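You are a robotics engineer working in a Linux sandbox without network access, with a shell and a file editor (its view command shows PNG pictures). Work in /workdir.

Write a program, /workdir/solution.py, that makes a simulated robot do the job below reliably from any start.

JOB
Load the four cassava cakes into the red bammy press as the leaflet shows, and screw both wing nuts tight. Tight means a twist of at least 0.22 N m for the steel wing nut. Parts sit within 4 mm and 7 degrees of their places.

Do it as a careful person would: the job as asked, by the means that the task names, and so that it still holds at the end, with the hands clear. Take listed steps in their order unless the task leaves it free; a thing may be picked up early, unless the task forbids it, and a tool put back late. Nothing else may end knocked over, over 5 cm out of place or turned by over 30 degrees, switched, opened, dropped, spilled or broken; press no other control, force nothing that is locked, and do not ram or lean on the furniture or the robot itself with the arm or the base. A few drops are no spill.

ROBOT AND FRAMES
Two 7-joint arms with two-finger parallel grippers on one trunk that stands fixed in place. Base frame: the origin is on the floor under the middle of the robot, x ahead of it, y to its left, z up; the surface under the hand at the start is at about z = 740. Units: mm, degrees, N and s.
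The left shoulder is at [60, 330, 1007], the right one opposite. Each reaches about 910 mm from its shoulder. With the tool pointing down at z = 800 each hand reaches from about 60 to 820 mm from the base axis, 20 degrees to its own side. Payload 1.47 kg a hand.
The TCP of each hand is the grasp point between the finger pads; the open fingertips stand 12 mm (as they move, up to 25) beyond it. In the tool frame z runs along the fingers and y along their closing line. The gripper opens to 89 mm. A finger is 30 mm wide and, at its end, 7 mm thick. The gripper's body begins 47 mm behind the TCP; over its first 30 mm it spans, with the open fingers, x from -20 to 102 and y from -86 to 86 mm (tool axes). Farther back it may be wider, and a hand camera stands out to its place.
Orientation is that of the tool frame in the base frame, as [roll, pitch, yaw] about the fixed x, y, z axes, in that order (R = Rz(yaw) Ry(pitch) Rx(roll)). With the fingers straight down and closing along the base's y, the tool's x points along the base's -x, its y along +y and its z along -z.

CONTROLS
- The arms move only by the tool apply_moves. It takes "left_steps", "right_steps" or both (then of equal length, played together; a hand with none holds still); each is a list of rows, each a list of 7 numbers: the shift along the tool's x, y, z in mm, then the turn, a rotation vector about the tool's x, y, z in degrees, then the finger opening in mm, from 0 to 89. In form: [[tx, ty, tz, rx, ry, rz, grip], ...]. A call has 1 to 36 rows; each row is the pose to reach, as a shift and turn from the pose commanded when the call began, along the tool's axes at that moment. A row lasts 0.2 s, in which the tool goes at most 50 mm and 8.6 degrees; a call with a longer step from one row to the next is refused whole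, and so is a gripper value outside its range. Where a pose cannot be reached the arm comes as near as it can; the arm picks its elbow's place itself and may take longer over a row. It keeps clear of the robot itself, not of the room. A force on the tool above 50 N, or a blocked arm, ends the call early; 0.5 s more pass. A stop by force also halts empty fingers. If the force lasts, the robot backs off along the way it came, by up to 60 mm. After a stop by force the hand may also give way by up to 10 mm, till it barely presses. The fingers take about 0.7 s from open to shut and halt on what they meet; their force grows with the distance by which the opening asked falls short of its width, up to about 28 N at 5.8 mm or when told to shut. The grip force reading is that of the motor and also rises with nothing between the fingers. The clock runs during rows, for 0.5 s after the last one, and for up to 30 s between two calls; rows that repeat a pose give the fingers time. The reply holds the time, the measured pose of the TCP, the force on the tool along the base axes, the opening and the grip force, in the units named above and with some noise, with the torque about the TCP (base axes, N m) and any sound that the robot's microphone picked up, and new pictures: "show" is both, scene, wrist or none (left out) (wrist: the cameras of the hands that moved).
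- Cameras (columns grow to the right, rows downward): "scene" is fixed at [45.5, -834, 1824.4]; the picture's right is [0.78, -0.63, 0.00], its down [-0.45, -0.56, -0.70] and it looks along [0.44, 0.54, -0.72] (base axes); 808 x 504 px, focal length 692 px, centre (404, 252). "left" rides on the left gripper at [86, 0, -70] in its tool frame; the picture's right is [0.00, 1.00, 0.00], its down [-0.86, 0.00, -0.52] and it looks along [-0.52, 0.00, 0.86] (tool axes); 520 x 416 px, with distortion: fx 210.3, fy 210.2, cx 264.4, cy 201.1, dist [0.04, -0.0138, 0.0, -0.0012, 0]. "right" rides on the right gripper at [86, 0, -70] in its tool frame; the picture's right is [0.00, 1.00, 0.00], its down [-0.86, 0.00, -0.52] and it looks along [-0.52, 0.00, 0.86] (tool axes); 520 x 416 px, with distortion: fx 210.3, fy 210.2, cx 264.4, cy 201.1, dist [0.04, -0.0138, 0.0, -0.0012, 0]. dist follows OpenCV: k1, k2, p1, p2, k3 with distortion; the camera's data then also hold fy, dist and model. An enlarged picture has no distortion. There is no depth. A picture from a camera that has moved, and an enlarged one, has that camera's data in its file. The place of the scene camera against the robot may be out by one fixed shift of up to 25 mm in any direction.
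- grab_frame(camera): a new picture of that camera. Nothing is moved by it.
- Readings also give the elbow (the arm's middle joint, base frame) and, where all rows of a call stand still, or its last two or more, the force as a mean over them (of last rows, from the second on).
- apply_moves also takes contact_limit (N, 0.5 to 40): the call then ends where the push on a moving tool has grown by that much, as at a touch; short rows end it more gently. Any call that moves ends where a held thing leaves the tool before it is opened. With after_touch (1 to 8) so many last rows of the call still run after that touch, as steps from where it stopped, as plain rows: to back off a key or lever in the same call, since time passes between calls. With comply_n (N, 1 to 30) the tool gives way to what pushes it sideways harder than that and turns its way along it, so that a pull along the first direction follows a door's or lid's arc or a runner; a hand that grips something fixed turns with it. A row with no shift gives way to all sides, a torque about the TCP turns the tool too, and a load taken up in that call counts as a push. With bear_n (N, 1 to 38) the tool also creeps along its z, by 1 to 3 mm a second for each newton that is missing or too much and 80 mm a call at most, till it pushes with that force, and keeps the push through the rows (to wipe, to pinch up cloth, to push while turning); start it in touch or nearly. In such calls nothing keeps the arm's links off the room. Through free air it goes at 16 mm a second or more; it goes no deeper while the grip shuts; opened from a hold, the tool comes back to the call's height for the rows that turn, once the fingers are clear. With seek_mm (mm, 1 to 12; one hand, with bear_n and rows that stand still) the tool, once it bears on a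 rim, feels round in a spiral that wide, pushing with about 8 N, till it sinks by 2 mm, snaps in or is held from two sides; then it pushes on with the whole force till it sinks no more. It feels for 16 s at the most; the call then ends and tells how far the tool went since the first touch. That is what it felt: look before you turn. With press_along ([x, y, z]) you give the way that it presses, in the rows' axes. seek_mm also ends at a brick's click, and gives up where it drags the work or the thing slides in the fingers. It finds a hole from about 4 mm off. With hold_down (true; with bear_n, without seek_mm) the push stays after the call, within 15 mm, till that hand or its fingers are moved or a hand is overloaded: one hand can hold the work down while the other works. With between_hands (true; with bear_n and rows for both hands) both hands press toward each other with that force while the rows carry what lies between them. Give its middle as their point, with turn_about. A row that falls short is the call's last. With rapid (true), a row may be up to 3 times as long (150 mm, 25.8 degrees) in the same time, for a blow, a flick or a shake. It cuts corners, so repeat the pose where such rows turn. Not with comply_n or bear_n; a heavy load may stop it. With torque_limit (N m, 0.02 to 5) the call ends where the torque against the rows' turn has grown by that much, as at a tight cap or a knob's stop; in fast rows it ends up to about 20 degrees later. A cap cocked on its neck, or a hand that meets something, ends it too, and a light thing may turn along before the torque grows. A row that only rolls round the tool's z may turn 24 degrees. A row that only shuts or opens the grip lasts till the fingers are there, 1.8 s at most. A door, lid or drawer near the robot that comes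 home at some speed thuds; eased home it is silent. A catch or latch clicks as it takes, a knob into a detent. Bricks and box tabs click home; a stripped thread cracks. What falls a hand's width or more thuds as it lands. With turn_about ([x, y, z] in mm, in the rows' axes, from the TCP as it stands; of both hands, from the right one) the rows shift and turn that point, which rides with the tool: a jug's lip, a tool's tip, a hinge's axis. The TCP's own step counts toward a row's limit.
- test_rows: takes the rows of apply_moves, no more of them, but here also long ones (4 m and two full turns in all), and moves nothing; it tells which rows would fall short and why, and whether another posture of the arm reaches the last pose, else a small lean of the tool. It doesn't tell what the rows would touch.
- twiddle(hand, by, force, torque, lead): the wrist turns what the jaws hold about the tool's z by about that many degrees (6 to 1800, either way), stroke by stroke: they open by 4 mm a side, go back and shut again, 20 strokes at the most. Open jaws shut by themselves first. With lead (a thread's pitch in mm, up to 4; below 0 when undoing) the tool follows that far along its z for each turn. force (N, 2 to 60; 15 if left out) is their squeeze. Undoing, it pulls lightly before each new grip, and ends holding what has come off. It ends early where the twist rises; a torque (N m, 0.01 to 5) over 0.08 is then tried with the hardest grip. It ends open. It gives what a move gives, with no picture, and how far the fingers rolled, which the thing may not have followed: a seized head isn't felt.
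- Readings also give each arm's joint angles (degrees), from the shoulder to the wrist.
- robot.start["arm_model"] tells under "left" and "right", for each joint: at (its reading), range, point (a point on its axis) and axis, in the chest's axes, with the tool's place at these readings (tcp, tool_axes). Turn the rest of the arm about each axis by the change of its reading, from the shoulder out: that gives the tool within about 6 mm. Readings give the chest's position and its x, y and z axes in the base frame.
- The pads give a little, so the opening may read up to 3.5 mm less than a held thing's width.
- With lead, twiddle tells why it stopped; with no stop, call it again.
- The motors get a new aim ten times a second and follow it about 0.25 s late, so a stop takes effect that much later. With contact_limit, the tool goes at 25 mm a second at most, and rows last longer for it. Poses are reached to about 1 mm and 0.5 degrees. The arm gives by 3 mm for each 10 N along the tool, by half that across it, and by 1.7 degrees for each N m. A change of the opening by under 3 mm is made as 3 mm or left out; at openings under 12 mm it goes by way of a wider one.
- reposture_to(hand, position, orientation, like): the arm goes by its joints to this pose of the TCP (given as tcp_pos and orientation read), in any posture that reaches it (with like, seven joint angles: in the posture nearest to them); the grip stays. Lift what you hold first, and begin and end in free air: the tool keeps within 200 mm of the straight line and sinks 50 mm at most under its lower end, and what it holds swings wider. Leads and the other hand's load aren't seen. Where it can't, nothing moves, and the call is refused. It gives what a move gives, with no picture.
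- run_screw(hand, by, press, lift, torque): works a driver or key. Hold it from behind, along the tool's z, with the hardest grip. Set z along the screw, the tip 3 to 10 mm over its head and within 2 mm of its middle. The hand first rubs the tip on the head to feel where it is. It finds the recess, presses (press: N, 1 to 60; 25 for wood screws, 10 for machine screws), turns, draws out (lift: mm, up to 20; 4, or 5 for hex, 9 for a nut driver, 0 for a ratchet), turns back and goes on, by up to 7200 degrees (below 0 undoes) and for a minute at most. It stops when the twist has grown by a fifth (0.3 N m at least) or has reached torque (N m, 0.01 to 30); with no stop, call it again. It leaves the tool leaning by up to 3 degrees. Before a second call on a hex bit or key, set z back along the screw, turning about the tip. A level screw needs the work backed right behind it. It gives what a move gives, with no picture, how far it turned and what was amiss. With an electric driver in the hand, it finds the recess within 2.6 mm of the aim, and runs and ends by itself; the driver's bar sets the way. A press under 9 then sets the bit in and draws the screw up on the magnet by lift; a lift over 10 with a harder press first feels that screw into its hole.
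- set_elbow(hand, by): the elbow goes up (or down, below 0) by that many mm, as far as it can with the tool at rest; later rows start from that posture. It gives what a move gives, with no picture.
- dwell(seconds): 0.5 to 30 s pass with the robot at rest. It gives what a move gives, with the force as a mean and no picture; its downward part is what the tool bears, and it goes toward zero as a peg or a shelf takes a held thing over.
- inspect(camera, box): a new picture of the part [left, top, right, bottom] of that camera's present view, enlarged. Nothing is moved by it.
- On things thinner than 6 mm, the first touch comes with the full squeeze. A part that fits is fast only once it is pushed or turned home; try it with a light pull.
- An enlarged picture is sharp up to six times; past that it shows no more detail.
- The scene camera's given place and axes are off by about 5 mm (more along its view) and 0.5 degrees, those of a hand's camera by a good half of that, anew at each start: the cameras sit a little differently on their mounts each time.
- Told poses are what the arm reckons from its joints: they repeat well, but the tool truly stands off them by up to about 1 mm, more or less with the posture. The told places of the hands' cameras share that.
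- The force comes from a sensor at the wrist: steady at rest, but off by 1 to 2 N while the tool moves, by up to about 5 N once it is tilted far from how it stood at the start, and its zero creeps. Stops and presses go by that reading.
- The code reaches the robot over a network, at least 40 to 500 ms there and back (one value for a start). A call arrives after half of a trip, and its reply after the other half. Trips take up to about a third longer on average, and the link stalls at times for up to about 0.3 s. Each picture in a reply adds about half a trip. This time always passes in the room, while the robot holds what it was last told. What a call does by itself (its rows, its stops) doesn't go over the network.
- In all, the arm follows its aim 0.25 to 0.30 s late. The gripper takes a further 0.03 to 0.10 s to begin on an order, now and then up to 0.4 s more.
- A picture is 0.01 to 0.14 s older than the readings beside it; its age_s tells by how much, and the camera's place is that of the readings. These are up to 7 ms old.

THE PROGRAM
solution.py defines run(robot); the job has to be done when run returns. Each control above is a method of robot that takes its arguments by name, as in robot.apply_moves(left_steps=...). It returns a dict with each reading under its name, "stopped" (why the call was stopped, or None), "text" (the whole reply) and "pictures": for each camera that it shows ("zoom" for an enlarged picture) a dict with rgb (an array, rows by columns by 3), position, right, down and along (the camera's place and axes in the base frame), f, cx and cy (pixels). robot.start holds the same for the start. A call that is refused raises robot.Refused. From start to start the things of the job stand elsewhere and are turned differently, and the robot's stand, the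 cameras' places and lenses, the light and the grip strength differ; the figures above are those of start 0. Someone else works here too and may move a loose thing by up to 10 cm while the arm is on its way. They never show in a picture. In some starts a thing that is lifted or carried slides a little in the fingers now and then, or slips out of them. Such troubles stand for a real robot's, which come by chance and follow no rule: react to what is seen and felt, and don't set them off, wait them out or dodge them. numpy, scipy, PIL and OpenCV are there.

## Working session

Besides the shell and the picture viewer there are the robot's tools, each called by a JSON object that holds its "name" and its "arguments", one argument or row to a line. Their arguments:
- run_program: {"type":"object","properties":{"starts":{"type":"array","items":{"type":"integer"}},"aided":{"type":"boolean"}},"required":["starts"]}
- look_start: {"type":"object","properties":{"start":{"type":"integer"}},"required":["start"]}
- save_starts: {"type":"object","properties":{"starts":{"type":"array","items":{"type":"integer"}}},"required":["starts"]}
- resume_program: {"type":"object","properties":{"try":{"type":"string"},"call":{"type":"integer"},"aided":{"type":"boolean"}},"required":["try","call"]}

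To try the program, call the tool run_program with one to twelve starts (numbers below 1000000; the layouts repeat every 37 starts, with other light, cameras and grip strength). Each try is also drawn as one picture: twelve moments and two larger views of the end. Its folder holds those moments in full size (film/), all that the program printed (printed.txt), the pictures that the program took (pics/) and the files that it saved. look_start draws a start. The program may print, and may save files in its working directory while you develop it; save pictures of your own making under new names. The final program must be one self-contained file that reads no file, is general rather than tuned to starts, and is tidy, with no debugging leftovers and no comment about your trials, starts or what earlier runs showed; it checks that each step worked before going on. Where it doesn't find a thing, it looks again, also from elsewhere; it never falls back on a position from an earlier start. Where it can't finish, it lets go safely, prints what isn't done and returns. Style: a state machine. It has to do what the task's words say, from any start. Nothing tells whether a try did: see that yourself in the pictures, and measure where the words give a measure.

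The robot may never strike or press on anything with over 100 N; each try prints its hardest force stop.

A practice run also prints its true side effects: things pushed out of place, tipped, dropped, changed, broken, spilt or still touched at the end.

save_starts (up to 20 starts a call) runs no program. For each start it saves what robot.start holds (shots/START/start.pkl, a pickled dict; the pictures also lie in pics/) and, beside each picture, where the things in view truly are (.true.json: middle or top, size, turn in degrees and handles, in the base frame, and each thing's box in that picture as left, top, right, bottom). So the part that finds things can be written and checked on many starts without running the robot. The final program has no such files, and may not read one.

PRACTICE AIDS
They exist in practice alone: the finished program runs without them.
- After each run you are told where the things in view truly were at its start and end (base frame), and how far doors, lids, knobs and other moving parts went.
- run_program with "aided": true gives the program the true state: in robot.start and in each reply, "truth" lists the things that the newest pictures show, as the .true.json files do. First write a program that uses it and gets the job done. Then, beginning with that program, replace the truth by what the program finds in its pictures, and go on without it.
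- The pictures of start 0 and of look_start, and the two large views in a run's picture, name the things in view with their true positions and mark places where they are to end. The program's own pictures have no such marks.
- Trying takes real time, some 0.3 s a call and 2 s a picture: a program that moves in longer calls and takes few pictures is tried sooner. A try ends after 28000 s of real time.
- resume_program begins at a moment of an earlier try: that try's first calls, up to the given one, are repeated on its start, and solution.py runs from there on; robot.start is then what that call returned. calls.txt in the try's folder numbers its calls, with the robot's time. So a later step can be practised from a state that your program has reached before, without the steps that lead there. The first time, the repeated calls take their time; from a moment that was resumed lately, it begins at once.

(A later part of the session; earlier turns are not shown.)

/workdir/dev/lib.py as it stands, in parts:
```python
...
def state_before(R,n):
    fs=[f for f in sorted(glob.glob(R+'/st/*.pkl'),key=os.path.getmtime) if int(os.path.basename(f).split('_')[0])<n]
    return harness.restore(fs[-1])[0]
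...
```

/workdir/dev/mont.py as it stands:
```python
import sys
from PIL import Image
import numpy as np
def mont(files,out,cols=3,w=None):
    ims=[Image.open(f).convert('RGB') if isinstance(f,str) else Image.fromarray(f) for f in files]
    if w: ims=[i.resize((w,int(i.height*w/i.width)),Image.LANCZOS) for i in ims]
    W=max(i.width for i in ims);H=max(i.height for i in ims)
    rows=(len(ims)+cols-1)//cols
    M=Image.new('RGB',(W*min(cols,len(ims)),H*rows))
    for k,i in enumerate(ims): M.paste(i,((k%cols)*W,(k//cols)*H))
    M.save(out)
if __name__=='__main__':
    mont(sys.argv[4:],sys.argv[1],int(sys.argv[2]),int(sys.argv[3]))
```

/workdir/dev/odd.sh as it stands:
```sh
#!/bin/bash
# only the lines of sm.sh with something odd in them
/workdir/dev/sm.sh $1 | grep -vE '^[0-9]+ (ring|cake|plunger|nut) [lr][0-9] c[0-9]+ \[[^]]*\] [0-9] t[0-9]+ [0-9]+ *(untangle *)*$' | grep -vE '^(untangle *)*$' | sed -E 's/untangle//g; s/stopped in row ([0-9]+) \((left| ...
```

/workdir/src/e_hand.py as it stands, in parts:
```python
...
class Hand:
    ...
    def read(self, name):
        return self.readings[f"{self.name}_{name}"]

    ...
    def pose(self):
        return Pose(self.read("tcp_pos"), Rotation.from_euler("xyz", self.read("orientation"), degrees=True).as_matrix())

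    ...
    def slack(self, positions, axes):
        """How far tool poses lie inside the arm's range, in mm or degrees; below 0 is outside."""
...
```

{"name": "run_program", "arguments": {
  "starts": [2035,2073,2111,2150,2190,2228,2267,2305,2344,2382,2421,2460],
  "aided": true
}}

```text
start 2035: the program ran to its end; ended at 16 s after 10 calls; force stops 0; side effects: none; picture: runs/044_start2035/film.png
truly, at the start (base frame, mm): press ring middle [602.0, 244.0, 758.0], turned 135.0 degrees; cassava cake middle [616.0, -384.0, 755.0], turned -90.0 degrees; wooden plunger middle [659.0, 132.0, 760.0], turned -44.0 degrees; press ring middle [437.0, 197.0, 758.0], turned -73.0 degrees; cassava cake middle [616.0, -464.0, 755.0], turned -90.0 degrees; wooden plunger middle [722.0, -33.0, 760.0], turned -78.0 degrees; press ring middle [707.0, 251.0, 758.0], turned 71.0 degrees; cassava cake middle [696.0, -384.0, 755.0], turned -90.0 degrees; wooden plunger middle [711.0, -121.0, 760.0], turned -113.0 degrees; press ring middle [498.0, 281.0, 758.0], turned -44.0 degrees; cassava cake middle [696.0, -464.0, 755.0], turned -90.0 degrees; wooden plunger middle [673.0, -193.0, 760.0], turned -79.0 degrees; press bar middle [467.0, -141.0, 749.0], turned -91.0 degrees; steel wing nut middle [728.0, 122.0, 751.0], turned -105.0 degrees; steel wing nut middle [708.0, -256.0, 751.0], turned -90.0 degrees; blue enamel tray middle [656.0, -424.0, 746.0], turned -90.0 degrees
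truly, at the end (base frame, mm): press ring middle [602.0, 244.0, 758.0], turned 135.0 degrees; cassava cake middle [616.0, -384.0, 755.0], turned -90.0 degrees; wooden plunger middle [659.0, 132.0, 760.0], turned -44.0 degrees; press ring middle [437.0, 197.0, 758.0], turned -73.0 degrees; cassava cake middle [616.0, -464.0, 755.0], turned -90.0 degrees; wooden plunger middle [722.0, -33.0, 760.0], turned -78.0 degrees; press ring middle [707.0, 251.0, 758.0], turned 71.0 degrees; cassava cake middle [696.0, -384.0, 755.0], turned -90.0 degrees; wooden plunger middle [711.0, -121.0, 760.0], turned -113.0 degrees; press ring middle [498.0, 281.0, 758.0], turned -44.0 degrees; cassava cake middle [696.0, -464.0, 755.0], turned -90.0 degrees; wooden plunger middle [673.0, -193.0, 760.0], turned -79.0 degrees; press bar middle [467.0, -141.0, 749.0], turned -91.0 degrees; steel wing nut middle [728.0, 122.0, 751.0], turned -105.0 degrees; steel wing nut middle [708.0, -256.0, 751.0], turned -90.0 degrees; blue enamel tray middle [656.0, -424.0, 746.0], turned -90.0 degrees
Step 'survey' did not work out: the left arm has no free way
Step 'survey' did not work out: the left arm has no free way
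Step 'survey' did not work out: the left arm has no free way
Step 'survey' did not work out: the left arm has no free way
Step 'survey' did not work out: the left arm has no free way
Not done: ring 1 is not in its place; ring 2 is not in its place; ring 3 is not in its place; ring 4 is not in its place; cake 1 is not in its place; cake 2 is not in its place; cake 3 is not in its place; cake 4 is not in its place; plunger 1 is not in its place; plunger 2 is not in its place; plunger 3 is not in its place; plunger 4 is not in its place; bar 1 is not in its place; nut 1 is not in its place; nut 2 is not in its place; nut 1 is not down and tight; nut 2 is not down and tight.
The left arm stays where it is: the left arm has no free way
real 14 14 calls 10

start 2073: the program ran to its end; ended at 992 s after 465 calls; force stops 0; side effects: none; picture: runs/044_start2073/film.png
truly, at the start (base frame, mm): press ring middle [460.0, 217.0, 758.0], turned 165.0 degrees; cassava cake middle [597.0, -437.0, 755.0], turned -111.0 degrees; wooden plunger middle [801.0, 112.0, 760.0], turned 154.0 degrees; press ring middle [640.0, 84.0, 758.0], turned -92.0 degrees; cassava cake middle [568.0, -512.0, 755.0], turned -111.0 degrees; wooden plunger middle [546.0, 30.0, 760.0], turned -106.0 degrees; press ring middle [723.0, 225.0, 758.0], turned -168.0 degrees; cassava cake middle [671.0, -466.0, 755.0], turned -111.0 degrees; wooden plunger middle [746.0, -169.0, 760.0], turned -75.0 degrees; press ring middle [538.0, 150.0, 758.0], turned 148.0 degrees; cassava cake middle [643.0, -540.0, 755.0], turned -111.0 degrees; wooden plunger middle [786.0, -303.0, 760.0], turned -119.0 degrees; press bar middle [487.0, -240.0, 749.0], turned 83.0 degrees; steel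 wing nut middle [750.0, 64.0, 749.0], turned -83.0 degrees; steel wing nut middle [725.0, -348.0, 751.0], turned -85.0 degrees
truly, at the end (base frame, mm): press ring middle [664.0, -108.0, 778.0], turned 135.0 degrees; wooden plunger middle [665.0, -108.0, 802.0], turned 122.0 degrees; press ring middle [665.0, -174.0, 778.0], turned -109.0 degrees; wooden plunger middle [665.0, -240.0, 802.0], turned -132.0 degrees; press ring middle [664.0, -42.0, 778.0], turned 169.0 degrees; cassava cake middle [664.0, -42.0, 771.0], turned -72.0 degrees; wooden plunger middle [665.0, -174.0, 802.0], turned -75.0 degrees; press ring middle [664.0, -240.0, 778.0], turned 109.0 degrees; wooden plunger middle [664.0, -42.0, 802.0], turned -99.0 degrees; press bar middle [665.0, -142.0, 831.0], turned 90.0 degrees; steel wing nut middle [664.0, 12.0, 851.0], turned -40.0 degrees; steel wing nut middle [664.0, -294.0, 851.0], turned -30.0 degrees; leaflet middle [949.0, -127.0, 873.0], turned -87.0 degrees
Step 'set_in' did not work out: stopped in row 5 (right hand): the held thing left the tool; the commanded pose is now the measured one
Step 'carry' did not work out: stopped in row 7 (left hand): the held thing left the tool; the commanded pose is now the measured one
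The press is loaded and both nuts are tight.
real 1165 1106 calls 465

start 2111: the program ran to its end; ended at 1044 s after 471 calls; force stops 0; side effects: none; picture: runs/044_start2111/film.png
truly, at the start (base frame, mm): press ring middle [418.0, 190.0, 758.0], turned -44.0 degrees; cassava cake middle [559.0, -435.0, 755.0], turned -118.0 degrees; wooden plunger middle [686.0, 30.0, 760.0], turned -91.0 degrees; press ring middle [502.0, 79.0, 758.0], turned -72.0 degrees; cassava cake middle [522.0, -506.0, 755.0], turned -118.0 degrees; wooden plunger middle [744.0, 118.0, 760.0], turned -21.0 degrees; press ring middle [573.0, 273.0, 758.0], turned -170.0 degrees; cassava cake middle [630.0, -473.0, 755.0], turned -118.0 degrees; wooden plunger middle [740.0, -115.0, 760.0], turned -59.0 degrees; press ring middle [681.0, 169.0, 758.0], turned 145.0 degrees; cassava cake middle [593.0, -543.0, 755.0], turned -118.0 degrees; wooden plunger middle [709.0, -286.0, 760.0], turned -95.0 degrees; press bar middle [429.0, -227.0, 749.0], turned 86.0 degrees; steel wing nut middle [759.0, 192.0, 749.0], turned -41.0 degrees; steel wing nut middle [674.0, -346.0, 751.0], turned -72.0 degrees
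truly, at the end (base frame, mm): press ring middle [593.0, -174.0, 778.0], turned -83.0 degrees; wooden plunger middle [593.0, -44.0, 802.0], turned -102.0 degrees; press ring middle [592.0, -240.0, 778.0], turned -101.0 degrees; wooden plunger middle [592.0, -109.0, 802.0], turned -44.0 degrees; press ring middle [592.0, -109.0, 778.0], turned 159.0 degrees; wooden plunger middle [593.0, -174.0, 802.0], turned -59.0 degrees; press ring middle [592.0, -43.0, 778.0], turned 125.0 degrees; wooden plunger middle [592.0, -240.0, 802.0], turned -95.0 degrees; press bar middle [592.0, -142.0, 831.0], turned 90.0 degrees; steel wing nut middle [593.0, 12.0, 851.0], turned -113.0 degrees; steel wing nut middle [593.0, -294.0, 851.0], turned 12.0 degrees; leaflet middle [892.0, -141.0, 873.0], turned -90.0 degrees
The press is loaded and both nuts are tight.
real 1191 1116 calls 471

start 2150: the program ran to its end; ended at 1033 s after 466 calls; force stops 0; side effects: none; picture: runs/044_start2150/film.png
truly, at the start (base frame, mm): press ring middle [674.0, 148.0, 758.0], turned -150.0 degrees; cassava cake middle [614.0, -441.0, 755.0], turned -106.0 degrees; wooden plunger middle [703.0, -32.0, 760.0], turned -105.0 degrees; press ring middle [597.0, 107.0, 758.0], turned 2.0 degrees; cassava cake middle [592.0, -518.0, 755.0], turned -106.0 degrees; wooden plunger middle [791.0, 86.0, 760.0], turned -172.0 degrees; press ring middle [756.0, 187.0, 758.0], turned 34.0 degrees; cassava cake middle [691.0, -463.0, 755.0], turned -106.0 degrees; wooden plunger middle [535.0, -327.0, 760.0], turned 44.0 degrees; press ring middle [658.0, 42.0, 758.0], turned -111.0 degrees; cassava cake middle [669.0, -540.0, 755.0], turned -106.0 degrees; wooden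 plunger middle [439.0, -351.0, 760.0], turned 64.0 degrees; press bar middle [482.0, -95.0, 749.0], turned -88.0 degrees; steel wing nut middle [540.0, 183.0, 749.0], turned -160.0 degrees; steel wing nut middle [752.0, -376.0, 751.0], turned -67.0 degrees
truly, at the end (base frame, mm): press ring middle [628.0, -78.0, 778.0], turned -171.0 degrees; wooden plunger middle [628.0, -79.0, 802.0], turned -105.0 degrees; press ring middle [630.0, -276.0, 778.0], turned -30.0 degrees; wooden plunger middle [629.0, -145.0, 802.0], turned 168.0 degrees; press ring middle [628.0, -145.0, 778.0], turned 14.0 degrees; cassava cake middle [631.0, -277.0, 771.0], turned -83.0 degrees; wooden plunger middle [630.0, -210.0, 802.0], turned 59.0 degrees; press ring middle [629.0, -210.0, 778.0], turned -133.0 degrees; wooden plunger middle [631.0, -276.0, 802.0], turned 74.0 degrees; press bar middle [628.0, -177.0, 831.0], turned -90.0 degrees; steel wing nut middle [628.0, -24.0, 851.0], turned 58.0 degrees; steel wing nut middle [628.0, -330.0, 851.0], turned -39.0 degrees; leaflet middle [927.0, -177.0, 873.0], turned -90.0 degrees; blue enamel tray middle [641.0, -491.0, 746.0], turned -106.0 degrees
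The press is loaded and both nuts are tight.
real 1210 1133 calls 466

start 2190: the program ran to its end; ended at 922 s after 454 calls; force stops 0; side effects: none; picture: runs/044_start2190/film.png
truly, at the start (base frame, mm): press ring middle [644.0, 114.0, 758.0], turned -171.0 degrees; cassava cake middle [472.0, -537.0, 755.0], turned -77.0 degrees; wooden plunger middle [669.0, -101.0, 760.0], turned -88.0 degrees; press ring middle [733.0, 9.0, 758.0], turned 136.0 degrees; cassava cake middle [490.0, -615.0, 755.0], turned -77.0 degrees; wooden plunger middle [727.0, -157.0, 760.0], turned -93.0 degrees; press ring middle [577.0, 54.0, 758.0], turned 103.0 degrees; cassava cake middle [550.0, -520.0, 755.0], turned -77.0 degrees; wooden plunger middle [685.0, -231.0, 760.0], turned -64.0 degrees; press ring middle [506.0, -15.0, 758.0], turned 161.0 degrees; cassava cake middle [568.0, -598.0, 755.0], turned -77.0 degrees; wooden plunger middle [709.0, -366.0, 760.0], turned -88.0 degrees; press bar middle [385.0, -256.0, 749.0], turned 95.0 degrees; steel wing nut middle [510.0, 136.0, 749.0], turned 161.0 degrees; steel wing nut middle [704.0, -451.0, 751.0], turned -69.0 degrees
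truly, at the end (base frame, mm): press ring middle [592.0, -114.0, 778.0], turned 171.0 degrees; wooden plunger middle [593.0, -245.0, 802.0], turned -98.0 degrees; press ring middle [593.0, -180.0, 778.0], turned 116.0 degrees; wooden plunger middle [593.0, -310.0, 802.0], turned -103.0 degrees; press ring middle [593.0, -245.0, 778.0], turned 74.0 degrees; wooden plunger middle [592.0, -113.0, 802.0], turned -54.0 degrees; press ring middle [594.0, -311.0, 778.0], turned 131.0 degrees; cassava cake middle [595.0, -312.0, 771.0], turned -47.0 degrees; wooden plunger middle [593.0, -180.0, 802.0], turned -68.0 degrees; press bar middle [592.0, -212.0, 831.0], turned 90.0 degrees; steel wing nut middle [593.0, -365.0, 851.0], turned 129.0 degrees; steel wing nut middle [593.0, -59.0, 851.0], turned -131.0 degrees; leaflet middle [892.0, -212.0, 873.0], turned -90.0 degrees
Step 'fetch' did not work out: the fingers missed the ring
The press is loaded and both nuts are tight.
real 1086 1001 calls 454

start 2228: the program ran to its end; ended at 1072 s after 465 calls; force stops 0; side effects: none; picture: runs/044_start2228/film.png
truly, at the start (base frame, mm): press ring middle [582.0, -54.0, 758.0], turned 59.0 degrees; cassava cake middle [648.0, -390.0, 755.0], turned -104.0 degrees; wooden plunger middle [813.0, 178.0, 760.0], turned -4.0 degrees; press ring middle [562.0, 115.0, 758.0], turned -162.0 degrees; cassava cake middle [629.0, -468.0, 755.0], turned -104.0 degrees; wooden plunger middle [800.0, -70.0, 760.0], turned -86.0 degrees; press ring middle [582.0, 266.0, 758.0], turned -15.0 degrees; cassava cake middle [726.0, -410.0, 755.0], turned -104.0 degrees; wooden plunger middle [464.0, -270.0, 760.0], turned -17.0 degrees; press ring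 middle [676.0, 127.0, 758.0], turned -124.0 degrees; cassava cake middle [707.0, -487.0, 755.0], turned -104.0 degrees; wooden plunger middle [734.0, -255.0, 760.0], turned -78.0 degrees; press bar middle [486.0, -99.0, 749.0], turned -53.0 degrees; steel wing nut middle [778.0, 58.0, 749.0], turned -128.0 degrees; steel wing nut middle [785.0, -329.0, 751.0], turned -89.0 degrees
truly, at the end (base frame, mm): press ring middle [664.0, -240.0, 778.0], turned 19.0 degrees; cassava cake middle [665.0, -174.0, 771.0], turned -93.0 degrees; wooden plunger middle [664.0, -108.0, 802.0], turned -33.0 degrees; press ring middle [665.0, -108.0, 778.0], turned 178.0 degrees; wooden plunger middle [664.0, -240.0, 802.0], turned -116.0 degrees; press ring middle [664.0, -42.0, 778.0], turned -44.0 degrees; cassava cake middle [665.0, -42.0, 771.0], turned -66.0 degrees; wooden plunger middle [665.0, -174.0, 802.0], turned -6.0 degrees; press ring middle [665.0, -174.0, 778.0], turned 153.0 degrees; cassava cake middle [665.0, -240.0, 771.0], turned -83.0 degrees; wooden plunger middle [665.0, -42.0, 802.0], turned -58.0 degrees; press bar middle [664.0, -142.0, 831.0], turned -90.0 degrees; steel wing nut middle [664.0, -294.0, 851.0], turned -133.0 degrees; steel wing nut middle [664.0, 12.0, 851.0], turned -111.0 degrees; leaflet middle [962.0, -141.0, 873.0], turned -90.0 degrees
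Step 'fetch' did not work out: the fingers missed the plunger
The press is loaded and both nuts are tight.
real 1263 1159 calls 465

start 2267: the program ran to its end; ended at 940 s after 462 calls; force stops 0; side effects: none; picture: runs/044_start2267/film.png
truly, at the start (base frame, mm): press ring middle [574.0, -19.0, 758.0], turned 105.0 degrees; cassava cake middle [551.0, -500.0, 755.0], turned -90.0 degrees; wooden plunger middle [735.0, -90.0, 760.0], turned -85.0 degrees; press ring middle [540.0, 117.0, 758.0], turned 165.0 degrees; cassava cake middle [551.0, -580.0, 755.0], turned -90.0 degrees; wooden plunger middle [781.0, -161.0, 760.0], turned -115.0 degrees; press ring middle [749.0, 189.0, 758.0], turned -51.0 degrees; cassava cake middle [631.0, -500.0, 755.0], turned -90.0 degrees; wooden plunger middle [754.0, -238.0, 760.0], turned -81.0 degrees; press ring middle [791.0, 17.0, 758.0], turned -78.0 degrees; cassava cake middle [631.0, -580.0, 755.0], turned -90.0 degrees; wooden plunger middle [769.0, -325.0, 760.0], turned -90.0 degrees; press bar middle [484.0, -138.0, 749.0], turned -57.0 degrees; steel wing nut middle [628.0, 148.0, 749.0], turned 72.0 degrees; steel wing nut middle [778.0, -400.0, 751.0], turned -123.0 degrees
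truly, at the end (base frame, mm): press ring middle [664.0, -245.0, 778.0], turned 85.0 degrees; cassava cake middle [665.0, -113.0, 771.0], turned -58.0 degrees; wooden plunger middle [665.0, -313.0, 802.0], turned -115.0 degrees; press ring middle [664.0, -312.0, 778.0], turned 126.0 degrees; cassava cake middle [663.0, -311.0, 771.0], turned -59.0 degrees; wooden plunger middle [664.0, -245.0, 802.0], turned -125.0 degrees; press ring middle [664.0, -113.0, 778.0], turned -80.0 degrees; cassava cake middle [664.0, -180.0, 771.0], turned -56.0 degrees; wooden plunger middle [664.0, -113.0, 802.0], turned -82.0 degrees; press ring middle [663.0, -179.0, 778.0], turned -110.0 degrees; wooden plunger middle [664.0, -180.0, 802.0], turned -81.0 degrees; press bar middle [663.0, -212.0, 831.0], turned -90.0 degrees; steel wing nut middle [664.0, -59.0, 851.0], turned -106.0 degrees; steel wing nut middle [664.0, -365.0, 851.0], turned -15.0 degrees; leaflet middle [962.0, -212.0, 873.0], turned -90.0 degrees
The press is loaded and both nuts are tight.
real 1108 1033 calls 462

start 2305: the program ran to its end; ended at 950 s after 456 calls; force stops 0; side effects: none; picture: runs/044_start2305/film.png
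truly, at the start (base frame, mm): press ring middle [431.0, 262.0, 758.0], turned 8.0 degrees; cassava cake middle [558.0, -381.0, 755.0], turned -114.0 degrees; wooden plunger middle [799.0, 136.0, 760.0], turned 165.0 degrees; press ring middle [591.0, 166.0, 758.0], turned 109.0 degrees; cassava cake middle [526.0, -454.0, 755.0], turned -114.0 degrees; wooden plunger middle [685.0, -72.0, 760.0], turned -90.0 degrees; press ring middle [372.0, 52.0, 758.0], turned -40.0 degrees; cassava cake middle [632.0, -413.0, 755.0], turned -114.0 degrees; wooden plunger middle [681.0, -204.0, 760.0], turned -52.0 degrees; press ring middle [707.0, 74.0, 758.0], turned -95.0 degrees; cassava cake middle [599.0, -486.0, 755.0], turned -114.0 degrees; wooden plunger middle [663.0, -262.0, 760.0], turned -70.0 degrees; press bar middle [388.0, -177.0, 749.0], turned -59.0 degrees; steel wing nut middle [514.0, -105.0, 749.0], turned -6.0 degrees; steel wing nut middle [740.0, -351.0, 751.0], turned -80.0 degrees
truly, at the end (base frame, mm): press ring middle [593.0, -240.0, 778.0], turned -63.0 degrees; wooden plunger middle [592.0, -175.0, 802.0], turned 136.0 degrees; press ring middle [594.0, -43.0, 778.0], turned 89.0 degrees; wooden plunger middle [593.0, -241.0, 802.0], turned -100.0 degrees; press ring middle [592.0, -175.0, 778.0], turned -70.0 degrees; wooden plunger middle [594.0, -42.0, 802.0], turned -33.0 degrees; press ring middle [592.0, -108.0, 778.0], turned -122.0 degrees; wooden plunger middle [592.0, -109.0, 802.0], turned -52.0 degrees; press bar middle [592.0, -142.0, 831.0], turned -90.0 degrees; steel wing nut middle [593.0, 12.0, 851.0], turned 135.0 degrees; steel wing nut middle [593.0, -294.0, 851.0], turned -75.0 degrees; leaflet middle [894.0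, -140.0, 873.0], turned -91.0 degrees; blue enamel tray middle [579.0, -433.0, 746.0], turned -114.0 degrees
The press is loaded and both nuts are tight.
real 1201 1110 calls 456

start 2344: the program ran to its end; ended at 702 s after 366 calls; force stops 0; side effects: none; picture: runs/044_start2344/film.png
truly, at the start (base frame, mm): press ring middle [553.0, 128.0, 758.0], turned 90.0 degrees; cassava cake middle [695.0, -472.0, 755.0], turned -73.0 degrees; wooden plunger middle [764.0, 28.0, 760.0], turned 131.0 degrees; press ring middle [707.0, 274.0, 758.0], turned 65.0 degrees; cassava cake middle [718.0, -549.0, 755.0], turned -73.0 degrees; wooden plunger middle [748.0, 179.0, 760.0], turned 32.0 degrees; press ring middle [611.0, 208.0, 758.0], turned 18.0 degrees; cassava cake middle [771.0, -449.0, 755.0], turned -73.0 degrees; wooden plunger middle [781.0, -100.0, 760.0], turned -74.0 degrees; press ring middle [677.0, 69.0, 758.0], turned 77.0 degrees; cassava cake middle [795.0, -525.0, 755.0], turned -73.0 degrees; wooden plunger middle [743.0, -236.0, 760.0], turned -112.0 degrees; press bar middle [532.0, -153.0, 749.0], turned -89.0 degrees; steel wing nut middle [854.0, 146.0, 749.0], turned 38.0 degrees; steel wing nut middle [779.0, -326.0, 751.0], turned -90.0 degrees
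truly, at the end (base frame, mm): press ring middle [663.0, -174.0, 778.0], turned 72.0 degrees; cassava cake middle [665.0, -241.0, 771.0], turned -57.0 degrees; wooden plunger middle [661.0, -107.0, 802.0], turned 119.0 degrees; press ring middle [664.0, -43.0, 778.0], turned 77.0 degrees; cassava cake middle [666.0, -43.0, 771.0], turned -41.0 degrees; wooden plunger middle [665.0, -43.0, 802.0], turned 11.0 degrees; press ring middle [663.0, -241.0, 778.0], turned -72.0 degrees; cassava cake middle [663.0, -173.0, 771.0], turned -43.0 degrees; wooden plunger middle [662.0, -174.0, 802.0], turned -84.0 degrees; press ring middle [662.0, -108.0, 778.0], turned 91.0 degrees; cassava cake middle [664.0, -108.0, 771.0], turned -27.0 degrees; wooden plunger middle [664.0, -240.0, 802.0], turned -114.0 degrees; press bar middle [546.0, -159.0, 749.0], turned -72.0 degrees; steel wing nut middle [854.0, 146.0, 749.0], turned 38.0 degrees; steel wing nut middle [779.0, -326.0, 751.0], turned -90.0 degrees; blue enamel tray middle [745.0, -499.0, 746.0], turned -73.0 degrees
Step 'carry' did not work out: stopped in row 6 (left hand): the held thing left the tool; the commanded pose is now the measured one
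Step 'carry' did not work out: stopped in row 5 (left hand): the held thing left the tool; the commanded pose is now the measured one
Step 'carry' did not work out: stopped in row 5 (left hand): the held thing left the tool; the commanded pose is now the measured one
Not done: bar 1 is not in its place; nut 1 is not in its place; nut 2 is not in its place; nut 1 is not down and tight; nut 2 is not down and tight.
real 826 748 calls 366

start 2382: the program ran to its end; ended at 1223 s after 527 calls; force stops 0; side effects: none; picture: runs/044_start2382/film.png
truly, at the start (base frame, mm): press ring middle [713.0, 216.0, 758.0], turned -165.0 degrees; cassava cake middle [570.0, -549.0, 755.0], turned -73.0 degrees; wooden plunger middle [536.0, 49.0, 760.0], turned 29.0 degrees; press ring middle [402.0, 27.0, 758.0], turned 123.0 degrees; cassava cake middle [593.0, -625.0, 755.0], turned -73.0 degrees; wooden plunger middle [667.0, -91.0, 760.0], turned -104.0 degrees; press ring middle [554.0, 149.0, 758.0], turned -126.0 degrees; cassava cake middle [647.0, -526.0, 755.0], turned -73.0 degrees; wooden plunger middle [700.0, -243.0, 760.0], turned -60.0 degrees; press ring middle [702.0, 23.0, 758.0], turned -84.0 degrees; cassava cake middle [670.0, -602.0, 755.0], turned -73.0 degrees; wooden plunger middle [676.0, -334.0, 760.0], turned -121.0 degrees; press bar middle [439.0, -228.0, 749.0], turned 65.0 degrees; steel wing nut middle [768.0, 100.0, 749.0], turned 128.0 degrees; steel wing nut middle [495.0, -471.0, 749.0], turned -128.0 degrees
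truly, at the end (base frame, mm): press ring middle [594.0, -310.0, 778.0], turned 121.0 degrees; wooden plunger middle [593.0, -244.0, 802.0], turned -1.0 degrees; press ring middle [594.0, -179.0, 778.0], turned 92.0 degrees; wooden plunger middle [593.0, -179.0, 802.0], turned -113.0 degrees; press ring middle [593.0, -245.0, 778.0], turned -166.0 degrees; cassava cake middle [594.0, -115.0, 771.0], turned -26.0 degrees; wooden plunger middle [593.0, -113.0, 802.0], turned -50.0 degrees; press ring middle [593.0, -113.0, 778.0], turned -105.0 degrees; wooden plunger middle [594.0, -310.0, 802.0], turned -120.0 degrees; press bar middle [593.0, -212.0, 831.0], turned 90.0 degrees; steel wing nut middle [593.0, -59.0, 851.0], turned -147.0 degrees; steel wing nut middle [593.0, -365.0, 852.0], turned 85.0 degrees; leaflet middle [892.0, -212.0, 873.0], turned -90.0 degrees
Step 'carry' did not work out: stopped in row 10 (left hand): the held thing left the tool; the commanded pose is now the measured one
Step 'carry' did not work out: stopped in row 5 (right hand): the held thing left the tool; the commanded pose is now the measured one
The press is loaded and both nuts are tight.
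real 1389 1284 calls 527

start 2421: the program ran to its end; ended at 1068 s after 473 calls; force stops 0; side effects: none; picture: runs/044_start2421/film.png
truly, at the start (base frame, mm): press ring middle [616.0, 221.0, 758.0], turned -129.0 degrees; cassava cake middle [539.0, -430.0, 755.0], turned -90.0 degrees; wooden plunger middle [716.0, 129.0, 760.0], turned -85.0 degrees; press ring middle [627.0, 102.0, 758.0], turned -137.0 degrees; cassava cake middle [539.0, -510.0, 755.0], turned -90.0 degrees; wooden plunger middle [758.0, -49.0, 760.0], turned -114.0 degrees; press ring middle [722.0, 269.0, 758.0], turned 44.0 degrees; cassava cake middle [619.0, -430.0, 755.0], turned -90.0 degrees; wooden plunger middle [741.0, -177.0, 760.0], turned -52.0 degrees; press ring middle [545.0, 167.0, 758.0], turned 44.0 degrees; cassava cake middle [619.0, -510.0, 755.0], turned -90.0 degrees; wooden plunger middle [778.0, -266.0, 760.0], turned -104.0 degrees; press bar middle [451.0, -42.0, 749.0], turned -101.0 degrees; steel wing nut middle [776.0, 64.0, 751.0], turned -115.0 degrees; steel wing nut middle [778.0, -409.0, 749.0], turned -83.0 degrees
truly, at the end (base frame, mm): press ring middle [665.0, -42.0, 778.0], turned -149.0 degrees; wooden plunger middle [665.0, -41.0, 802.0], turned -96.0 degrees; press ring middle [665.0, -174.0, 778.0], turned 173.0 degrees; wooden plunger middle [665.0, -241.0, 802.0], turned -134.0 degrees; press ring middle [663.0, -108.0, 778.0], turned 13.0 degrees; wooden plunger middle [662.0, -108.0, 802.0], turned -42.0 degrees; press ring middle [664.0, -240.0, 778.0], turned -7.0 degrees; wooden plunger middle [666.0, -174.0, 802.0], turned -94.0 degrees; press bar middle [664.0, -142.0, 831.0], turned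 -90.0 degrees; steel wing nut middle [664.0, 12.0, 851.0], turned 135.0 degrees; steel wing nut middle [664.0, -294.0, 851.0], turned -50.0 degrees; leaflet middle [962.0, -141.0, 873.0], turned -90.0 degrees
The press is loaded and both nuts are tight.
real 1253 1162 calls 473

start 2460: the program ran to its end; ended at 1031 s after 471 calls; force stops 0; side effects: none; picture: runs/044_start2460/film.png
truly, at the start (base frame, mm): press ring middle [466.0, 146.0, 758.0], turned 145.0 degrees; cassava cake middle [531.0, -504.0, 755.0], turned -72.0 degrees; wooden plunger middle [634.0, 148.0, 760.0], turned 153.0 degrees; press ring middle [585.0, 25.0, 758.0], turned -99.0 degrees; cassava cake middle [555.0, -581.0, 755.0], turned -72.0 degrees; wooden plunger middle [700.0, -94.0, 760.0], turned -70.0 degrees; press ring middle [733.0, 14.0, 758.0], turned -43.0 degrees; cassava cake middle [607.0, -480.0, 755.0], turned -72.0 degrees; wooden plunger middle [669.0, -182.0, 760.0], turned -86.0 degrees; press ring middle [762.0, 111.0, 758.0], turned 3.0 degrees; cassava cake middle [631.0, -556.0, 755.0], turned -72.0 degrees; wooden plunger middle [689.0, -341.0, 760.0], turned -78.0 degrees; press bar middle [406.0, -250.0, 749.0], turned -87.0 degrees; steel wing nut middle [489.0, -67.0, 749.0], turned -31.0 degrees; steel wing nut middle [734.0, -418.0, 751.0], turned -61.0 degrees
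truly, at the end (base frame, mm): press ring middle [594.0, -245.0, 778.0], turned 104.0 degrees; wooden plunger middle [594.0, -112.0, 802.0], turned 129.0 degrees; press ring middle [595.0, -178.0, 778.0], turned -120.0 degrees; wooden plunger middle [595.0, -311.0, 802.0], turned -90.0 degrees; press ring middle [594.0, -311.0, 778.0], turned -100.0 degrees; wooden plunger middle [595.0, -178.0, 802.0], turned -86.0 degrees; press ring middle [593.0, -112.0, 778.0], turned -47.0 degrees; wooden plunger middle [595.0, -244.0, 802.0], turned -68.0 degrees; press bar middle [592.0, -211.0, 831.0], turned -90.0 degrees; steel wing nut middle [593.0, -365.0, 851.0], turned 27.0 degrees; steel wing nut middle [593.0, -59.0, 851.0], turned -141.0 degrees; leaflet middle [892.0, -206.0, 873.0], turned -91.0 degrees
Step 'fetch' did not work out: the fingers missed the nut
The press is loaded and both nuts are tight.
real 1219 1140 calls 471
```

```bash
cd /workdir; sed -E 's/the commanded pose.*//' runs/044_start2035/log.txt | head -14 | cut -c1-200; echo; dev/odd.sh 044_start2344 | cut -c1-330; sed -n '/    def way(/,/    def settle/p' src/e_hand.py
```

```text
[0] == survey real 0
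[1] r repos 0  t5 [560.0, -579.9, 1056.7] [-179.9, 0.1, 63.4] F [-0.9, -0.5, 0.4] op  88.8 0.1 q [-28, 16, 1, 81, 0, 82, -90] 
[1] # TROUBLE the left arm has no free way
[1] == recover real 4
[2] r apply 2  t7 [559.5, -579.9, 1067.1] [-179.9, 0.1, 63.3] F [-0.4, -0.5, -0.4] op 88.8 88.8 0.1 q [-28, 17, 1, 79, 0, 84, -90] 
[2] == choose real 6
[2] == survey real 6
[3] r apply 3  t8 [560.2, -579.6, 1056.6] [-179.9, 0.1, 63.3] F [-0.5, -0.5, -0.4] op 88.8 88.8 0.1 q [-27, 17, 1, 81, 0, 82, -90] 
[3] # TROUBLE the left arm has no free way
[3] == recover real 7
[4] r apply 2  t9 [560.1, -579.5, 1066.6] [-179.9, 0.1, 63.3] F [-0.4, -0.3, -0.2] op 88.8 88.8 0.2 q [-27, 17, 1, 79, 0, 84, -90] 
[4] == choose real 8
[4] == survey real 8
[4] # TROUBLE the left arm has no free way

== /workdir/runs/044_start2344
35 missing [] 
35 ring l2 c20 [678 70 758 ] 0 t20 20 @41 TROUBLE LEFT r6; SEARCH@43 slot@45:ring0,0.0 slot@45:ring1,0.0 slot@45:ring2,0.59 slot@45:ring3,0.22 
45 missing [] 
59 ring l3 c17 [704 276 758 ] 0 t5 5 @66 TROUBLE LEFT r5; SEARCH@68 slot@70:ring0,0.0 slot@70:ring1,0.0 slot@70:ring3,0.0 
70 missing [] 
70 ring l3 c19 [694 270 758 ] 0 t5 5 @76 TROUBLE LEFT r5; SEARCH@78 slot@80:ring0,0.0 slot@80:ring1,0.0 slot@80:ring3,0.0 
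80 missing [] 
95 ring r1 c13 [552 130 758 ] 0 t0 0 tgt@103:0.84,[1.6, -2.3, -0.2] 
110 ring r0 c22 [611 207 758 ] 0 t20 20 tgt@117:0.76,[2.0, -2.5, -0.2] 
125 cake r1 c16 [771 -448 755 ] 0 t10 10 slot@140:cake1,0.54 NUDGE@140 @146 nudged: height 17.1; @149 nudged: height 13.9; @152 nudged: height -0.5; 
189 cake r2 c21 [795 -525 755 ] 0 t20 20 tgt@198:0.9,[1.6, -2.7, 0.2] 
234 plunger l3 c20 [750 179 760 ] 0 t10 10 pick@237:[-4, 2, 0] 
249 plunger l2 c25 [762 29 760 ] 0 t20 20 tgt@258:0.93,[-0.8, 3.5, 0.0] 
266 bar r0 c18 [534 -149 749 ] 0 t0 0 @270 stud 0.47 30 [ 1.08 -3.22 -0. ]; held@277:0.52,[8, -2, 12],11.3 @277 new goal None; held@279:0.47,[10, -2, 17],17.8 @279 new goal None; held@281:0.41,[13, 1, 23],18.3 @281 new goal None; held@283:0.43,[11, -1, 18],18.0 @283 new goal None; held@285:0.46,[11, -2, 18],17.7 @285 new goal No
    def way(self, start, goal, opening, load):
        def described(pose, twist):
            offset = pose.p - self.shoulder
            yaw = heading(offset) + self.side * twist
            tilt = np.degrees(np.arctan2(pose.axis @ toward(yaw), -pose.axis[2]))
            return np.r_[heading(offset), flat_norm(offset), twist, tilt, turn_vector(tool_axes(yaw, tilt).T @ pose.R)]

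        a, b = described(start, self.twist), described(goal, self.twist_of(goal.p, goal.R))
        least = min(0.0, self.slack(start.p, start.R), self.slack(goal.p, goal.R)) - 2
        fine = np.linspace(0, 1, 400)[:, None]
        early, late, first, middle, last = (np.clip(n * fine - k, 0, 1) for n, k in ((2, 0), (2, 1), (3, 0), (3, 1), (3, 2)))
        # When the twist changes, when the old tilt goes and when the new one comes.
        timings = ((fine, fine, fine), (early, early, early), (late, late, late), (middle, first, last))
        options = sorted((z + 0.2 * bulge + 2 * arch + 8 * timing, z, bulge, arch, timing)
                         for z in np.arange(min(start.p[2], goal.p[2]), 1150, 12)
                         for bulge, arch in product((0, 80, 170), (0, 80)) for timing in range(len(timings)))
        shapes, bow = {}, np.sin(np.pi * fine)
        for _, z, bulge, arch, timing in options:
            if (bulge, timing) not in shapes:
                twisted, gone, come = timings[timing]
                values = (a * (1 - np.hstack([fine, fine, twisted, *[gone] * 4]))
                          + b * np.hstack([fine, fine, twisted, *[come] * 4]))
                radius = values[:, 1:2] - bulge * bow
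                axes = tool_axes(values[:, 0] + self.side * values[:, 2], values[:, 3]) @ turn(values[:, 4:])
                shapes[bulge, timing] = self.shoulder + toward(values[:, 0]) * radius, axes
            positions, axes = shapes[bulge, timing]
            positions[:, 2] = np.linspace(max(z, start.p[2]), max(z, goal.p[2]), len(fine)) + arch * bow[:, 0]
            turned = np.linalg.norm(np.diff(axes, axis=0), axis=(1, 2)) / np.radians(6.5) / np.sqrt(2)
            progress = np.r_[0, np.cumsum(np.maximum(np.linalg.norm(np.diff(positions, axis=0), axis=1) / 32, turned))]
            rows = np.searchsorted(progress, np.linspace(0, progress[-1], int(progress[-1]) + 2)).clip(max=len(fine) - 1)
            positions, axes = positions[rows], axes[rows]
            if self.slack(positions, axes).min() > least:
                around, above = self.gaps(positions, axes, opening, load=load, swept=True)
                if around.min() > 11 and above.min() > 50:
                    return [Pose(p, R) for p, R in zip(positions, axes)]
        raise Trouble(f"the {self.name} arm has no free way")

    def untangle(self):
        """Brings the joints back to their usual posture, at the parking place."""
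        orientation = Rotation.from_matrix(self.parking.R).as_euler("xyz", degrees=True)
        self.command("reposture_to", hand=self.name, position=self.parking.p.tolist(),
                     orientation=orientation.tolist(), like=[-27.0, 12.0, 0.0, 85.0, 0.0, 80.0, -90.0])

    def park(self):
        if self.pose.gap(self.parking)[0] > 10 and not (self.winding > 20 and self.pose.p[2] > 1040):
            self.travel(self.parking)
        if self.winding > 20:
            self.untangle()

    # Looking

    def view(self, box):
        reply = self.robot.inspect(camera=self.name, box=[int(value) for value in box])
        fingers = Shape(finger_solids(self.read("opening")) + PALM)
        return View(reply["pictures"]["zoom"], self.correction, [(fingers, self.pose)])

    def look(self, point, radius):
        """An enlarged picture of what lies within the radius of this point."""
        there = (self.pose @ Pose(CAMERA_PLACE, CAMERA_AXES)).local(point)
        half = np.array([5, 4]) * np.clip(round(radius * CAMERA_FOCAL / there[2] / 4), 9, 52)
        centre = np.clip((there[:2] / there[2] * CAMERA_FOCAL + CAMERA_CENTRE).round(), half, CAMERA_SIZE - half)
        return self.view([*(centre - half), *(centre + half)])

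    def viewpoint(self, point, distance, twists, slant=20):
        """The easiest pose from which the camera sees the point that far off the tool's axis."""
        twists, tilts = (grid.ravel() for grid in np.meshgrid(twists, np.arange(-30.0, 31, 10)))
        axes = tool_axes(heading(point - self.shoulder) + self.side * twists, tilts)
        positions = point - axes @ (CAMERA_PLACE + distance * turn([0, -slant, 0]) @ UP)
        around, above = self.gaps(positions, axes, 89, swept=True)
        slack = self.slack(positions, axes)
        costs = np.abs(tilts) + np.maximum(0, 25 - slack) + 0.05 * np.abs(self.twist_of(positions, axes) - self.twist)
        costs[(slack < 0) | (around.min(1) < 12) | (above.min(1) < 55)] = np.inf
        best = costs.argmin()
        return Pose(positions[best], axes[best]) if np.isfinite(costs[best]) else None

    def calibrate(self, trust):
        """Finds how the camera sits on the hand, from the press's drain holes seen from three sides.

        The press's pose is fitted along, within trust (mm) of where it was thought to be.
        """
        press, sightings = self.world.press, []
        point = press([np.clip(press.local(self.shoulder)[0] - 20, -1, 1) * 33, 0, PLATE_TOP - TABLE])
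        for first in (20, 100, 180, 260):
            pose = self.viewpoint(point, 200, np.arange(first, first + 51, 10.0)) if len(sightings) < 3 else None
            if pose:
                self.travel(pose)
                view = self.look(point, 110)
                places, pixels = drain_holes(view, press)
                sightings += [(view, places, pixels)] * (len(places) >= 9)
        if not sightings:
            return

        def moved(x):
            return Pose(press.p + (x[6], x[7], 0), about_z(x[8]) @ press.R)

        def misses(x):
            found = [(view.correct(x[:6]).project(moved(x)(places)) - pixels).ravel() for view, places, pixels in sightings]
            return np.concatenate([*found, 0.7 * x / (4, 4, 4, 0.5, 0.5, 0.5, trust, trust, trust / 8)])

        x = least_squares(misses, np.zeros(9), loss="soft_l1", f_scale=0.5).x
        if np.median(np.abs(misses(x))) < 1:
            self.correction, self.calibrated = x[:6], True
            self.world.fixtures["press"] = moved(x)
```

```bash
cd /workdir; sed -n '/^class Hand/,/    def way(/p' src/e_hand.py | grep -v '^$' | cut -c1-135; sed -n '/^class Hand/,$!p' src/e_hand.py | grep -v '^$' | head -24; ls runs/044_start2035/pics runs/044_start2035/st | tr '\n' ' '; python - <<'E'
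import sys; sys.path.insert(0,'/workdir/dev')
from lib import *
job=state_before('runs/044_start2035',1)
for h in job.hands: print(h.name,h.pose.p,h.twist,h.winding,h.read('joint angles'),h.slack(h.pose.p,h.pose.R))
E
```

```text
class Hand:
    """One arm with its gripper and camera."""
    def __init__(self, robot, name, readings, world):
        self.robot, self.name, self.readings, self.world = robot, name, readings, world
        self.side = 1 if name == "left" else -1
        self.shoulder = np.add(readings["chest position"], (60, 330 * self.side, 0))
        self.asked = min(89.0, self.read("opening"))
        self.correction, self.calibrated = np.zeros(6), False
        place = self.shoulder + (500, 250 * self.side, 50)
        self.parking = Pose(place, tool_axes(heading(place - self.shoulder) + 90 * self.side, 0.0))
    def read(self, name):
        return self.readings[f"{self.name}_{name}"]
    @property
    def pose(self):
        return Pose(self.read("tcp_pos"), Rotation.from_euler("xyz", self.read("orientation"), degrees=True).as_matrix())
    def command(self, control, **arguments):
        reply = getattr(self.robot, control)(**arguments)
        self.readings.update(reply)
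        return reply
    @property
    def gripping(self):
        return self.read("gripper_force") > 0.6
    # Reach
    def twist_of(self, positions, axes):
        """The tool's yaw against the arm's bearing, 0 to 360 over the range of the last joint."""
        return self.side * (heading(axes[..., 1]) - 90 - heading(positions - self.shoulder)) % 360
    @property
    def twist(self):
        joint = 180 + self.read("joint angles")[6]
        return joint + wrap(self.twist_of(self.pose.p, self.pose.R) - joint)
    @property
    def winding(self):
        """How far the upper arm has wound out of the posture with the elbow on top."""
        return abs(self.read("joint angles")[2])
    def slack(self, positions, axes):
        """How far tool poses lie inside the arm's range, in mm or degrees; below 0 is outside."""
        z = axes[..., 2]
        wrist = positions - 247 * z - self.shoulder
        outward = toward(heading(wrist))
        forearm = outward
        for _ in range(3):
            inward = unit(dot(forearm, z)[..., None] * z - forearm)
            arm = wrist + 76 * inward
            length = np.linalg.norm(arm, axis=-1)
            drop = (np.arccos(np.clip((length ** 2 + 351 ** 2 - 298 ** 2) / (2 * 351 * length), -1, 1))
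                    + np.radians(12.7) - np.arcsin(arm[..., 2] / length))[..., None]
            forearm = toward(heading(arm)) * np.cos(drop) - UP * np.sin(drop)
        return np.minimum.reduce([
            638 - length, flat_norm(arm) - 190, flat_norm(wrist + self.shoulder) - 290,
            3 * (angle_between(axes[..., 0], inward) - 10), 3 * (angle_between(z, forearm) - 18),
            angle_between(inward, outward) - 85])
    def gaps(self, positions, axes, opening, without=None, load=None, swept=False):
        """For each tool pose, the free room round each point of the hand and of its load."""
        points, room = hand_points(round(opening), swept)
        if load is not None:
            points, room = np.vstack([points, load]), np.r_[room, np.zeros(len(load))]
        cloud = positions[:, None] + points @ np.swapaxes(axes, 1, 2)
        return self.world.distance(cloud, 26, without) - room, cloud[..., 2] - TABLE - room
    # Moving
    def follow(self, poses, **options):
        """Moves through the poses; gives the reason if the robot stopped on the way."""
        poses = list(poses)
        while poses:
            here, rows = self.pose, [np.zeros(6)]
            while poses and len(rows) <= 36:
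                row = np.r_[here.local(poses[0].p), turn_vector(here.R.T @ poses[0].R)]
                if len(rows) > 1 and (np.linalg.norm(row[3:]) > 150 or np.linalg.norm(row[3:] - rows[-1][3:]) > 8.5):
                    break
                rows.append(row)
                poses.pop(0)
            steps = [[*map(float, row), float(self.asked)] for row in rows[1:]]
            stopped = self.command("apply_moves", **{f"{self.name}_steps": steps}, **options)["stopped"]
            if stopped:
                return stopped
        return None
    def go(self, poses):
        """Follows the poses through free air and checks that it has arrived."""
        goal = poses[-1]
        stopped = self.follow([*poses, goal])
        if not stopped and 3 < self.pose.gap(goal)[0] < 20:
            stopped = self.follow([*straight(self.pose, goal, 10), goal])
        distance, angle = self.pose.gap(goal)
        if stopped or distance > 7 or angle > 3:
            raise Trouble(stopped or f"the {self.name} arm fell {distance:.0f} mm and {angle:.0f} degrees short")
    def go_straight(self, goal, step=20):
        self.go(straight(self.pose, goal, step))
    def settle(self, goal, tolerance=0.35):
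        """Takes out what is left of the level distance to the goal."""
        for _ in range(3):
            if flat_distance(self.pose.p, goal.p) > tolerance:
                self.go([goal])
    def lower(self, goal, force, step=1.5):
        """Goes down gently until it is at the goal or meets this force; gives what is left."""
        self.follow(straight(self.pose, goal, step), contact_limit=force)
        return self.pose.p[2] - goal.p[2]
    def seek(self, width):
        """Bears down lightly and feels round in a spiral for the hole under what it holds."""
        down = (-UP @ self.pose.R).tolist()
        self.follow([self.pose] * 2, bear_n=4.5, seek_mm=width, press_along=down)
    def wiggle(self):
        """Bears down a little and sways what it holds, so that it slips off a ledge."""
        pose = self.pose.raised(-1)
        swayed = [pose.turned(about_z(angle), pose.p) for angle in (0.8, -0.8)]
        swayed += [pose.shifted(side * pose.R[:, axis]) for axis in (1, 0) for side in (1.3, -1.3)]
        self.follow([*(pose for pose in swayed for _ in range(3)), pose])
    def rub(self, pose, force):
        """Bears down with this force and twists the fingers to and fro."""
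        angles = np.r_[8:48:8, 48:-48:-8, -48:1:8].astype(float)
        self.follow([pose.turned(about_z(angle), pose.p) for angle in angles], bear_n=force)
    def roll(self, by, step, torque):
        """Turns the hand about its axis along the thread; tells whether this torque stopped it."""
        angles = np.linspace(0, by, min(36, int(abs(by) / step) + 1) + 1)[1:].tolist()
        steps = [[0.0, 0.0, max(0.0, angle) / 360 * THREAD_PITCH, 0.0, 0.0, angle, self.asked] for angle in angles]
        stopped = self.command("apply_moves", **{f"{self.name}_steps": steps}, torque_limit=torque)["stopped"]
        if stopped and "torque" not in stopped:
            raise Trouble(stopped)
        return bool(stopped)
    def set_opening(self, opening, rows=1):
        self.asked = float(np.clip(opening, 0, 89))
        self.follow([self.pose] * rows)
    def pinch(self, width):
        """Shuts on something soft from close by, with about 2 N, and gives it time to settle."""
        for squeeze in (4.0, 5.5):
            for opening in (width + 3, width - squeeze, width - squeeze):
                self.set_opening(opening, rows=3)
            if self.read("gripper_force") > 0.9:
                return
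    def snatch(self):
        """Shuts step by step on something that has turned between the fingers; tells whether it is held."""
        for opening in np.arange(2.0, self.asked - 3, 6)[::-1]:
            self.set_opening(opening)
        return self.gripping and self.read("opening") > 8
    def travel(self, goal, opening=None, load=None):
        """Rises, swings round the shoulder as low as is safe, and sinks to the goal."""
        opening = self.asked if opening is None else opening
        start = self.pose
        way = self.way(start, goal, max(opening, self.read("opening")), load)
        rise = straight(start, way[0], 20) + way[:1] if way[0].p[2] > start.p[2] + 1 else []
        if rise and opening != self.asked:
            self.go(rise)
            rise = []
        self.asked = opening
        sink = way[-1:] + straight(way[-1], goal, 20) if way[-1].p[2] > goal.p[2] + 1 else []
        self.go(rise + way + sink)
    def way(self, start, goal, opening, load):
# ---------------------------------------------------------------- the arms
class Trouble(Exception):
    """A step did not work out; the job looks again and goes on from what it then sees."""
def tool_axes(yaw, tilt):
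    """Fingers down with the camera trailing the heading yaw; tilt leans the fingers toward it."""
    return about_z(yaw) @ turn(np.multiply.outer(tilt, [0.0, -1.0, 0.0])) @ np.diag([-1.0, 1.0, -1.0])
def straight(start, end, step):
    """Poses along the straight way from one pose to another, at most step mm apart."""
    vector = turn_vector(start.R.T @ end.R)
    count = int(max(np.linalg.norm(end.p - start.p) / step, np.linalg.norm(vector) / min(step, 7))) + 1
    return [Pose(start.p + (end.p - start.p) * s, start.R @ turn(vector * s)) for s in np.arange(1, count + 1) / count]
runs/044_start2035/pics: 000_left.json 000_left.png 000_right.json 000_right.png 000_scene.json 000_scene.png  runs/044_start2035/st: 000_survey.pkl 001_recover.pkl 002_choose.pkl 002_survey.pkl 003_recover.pkl 004_choose.pkl 004_recover.pkl 004_survey.pkl 005_choose.pkl 005_survey.pkl 006_recover.pkl 007_choose.pkl 007_recover.pkl 007_survey.pkl right [ 407.2 -530.2 1060.1] 330.0193130448496 26.3 [-60.7, -17.3, 26.3, 117.3, 7.7, 78.4, 143.0] 59.94206086604719
left [ 431.9  356.8 1035. ] -4.006069496900125 47.7 [56.8, -33.8, -47.7, 124.9, -24.5, 80.4, -161.2] -17.479264433250282
```

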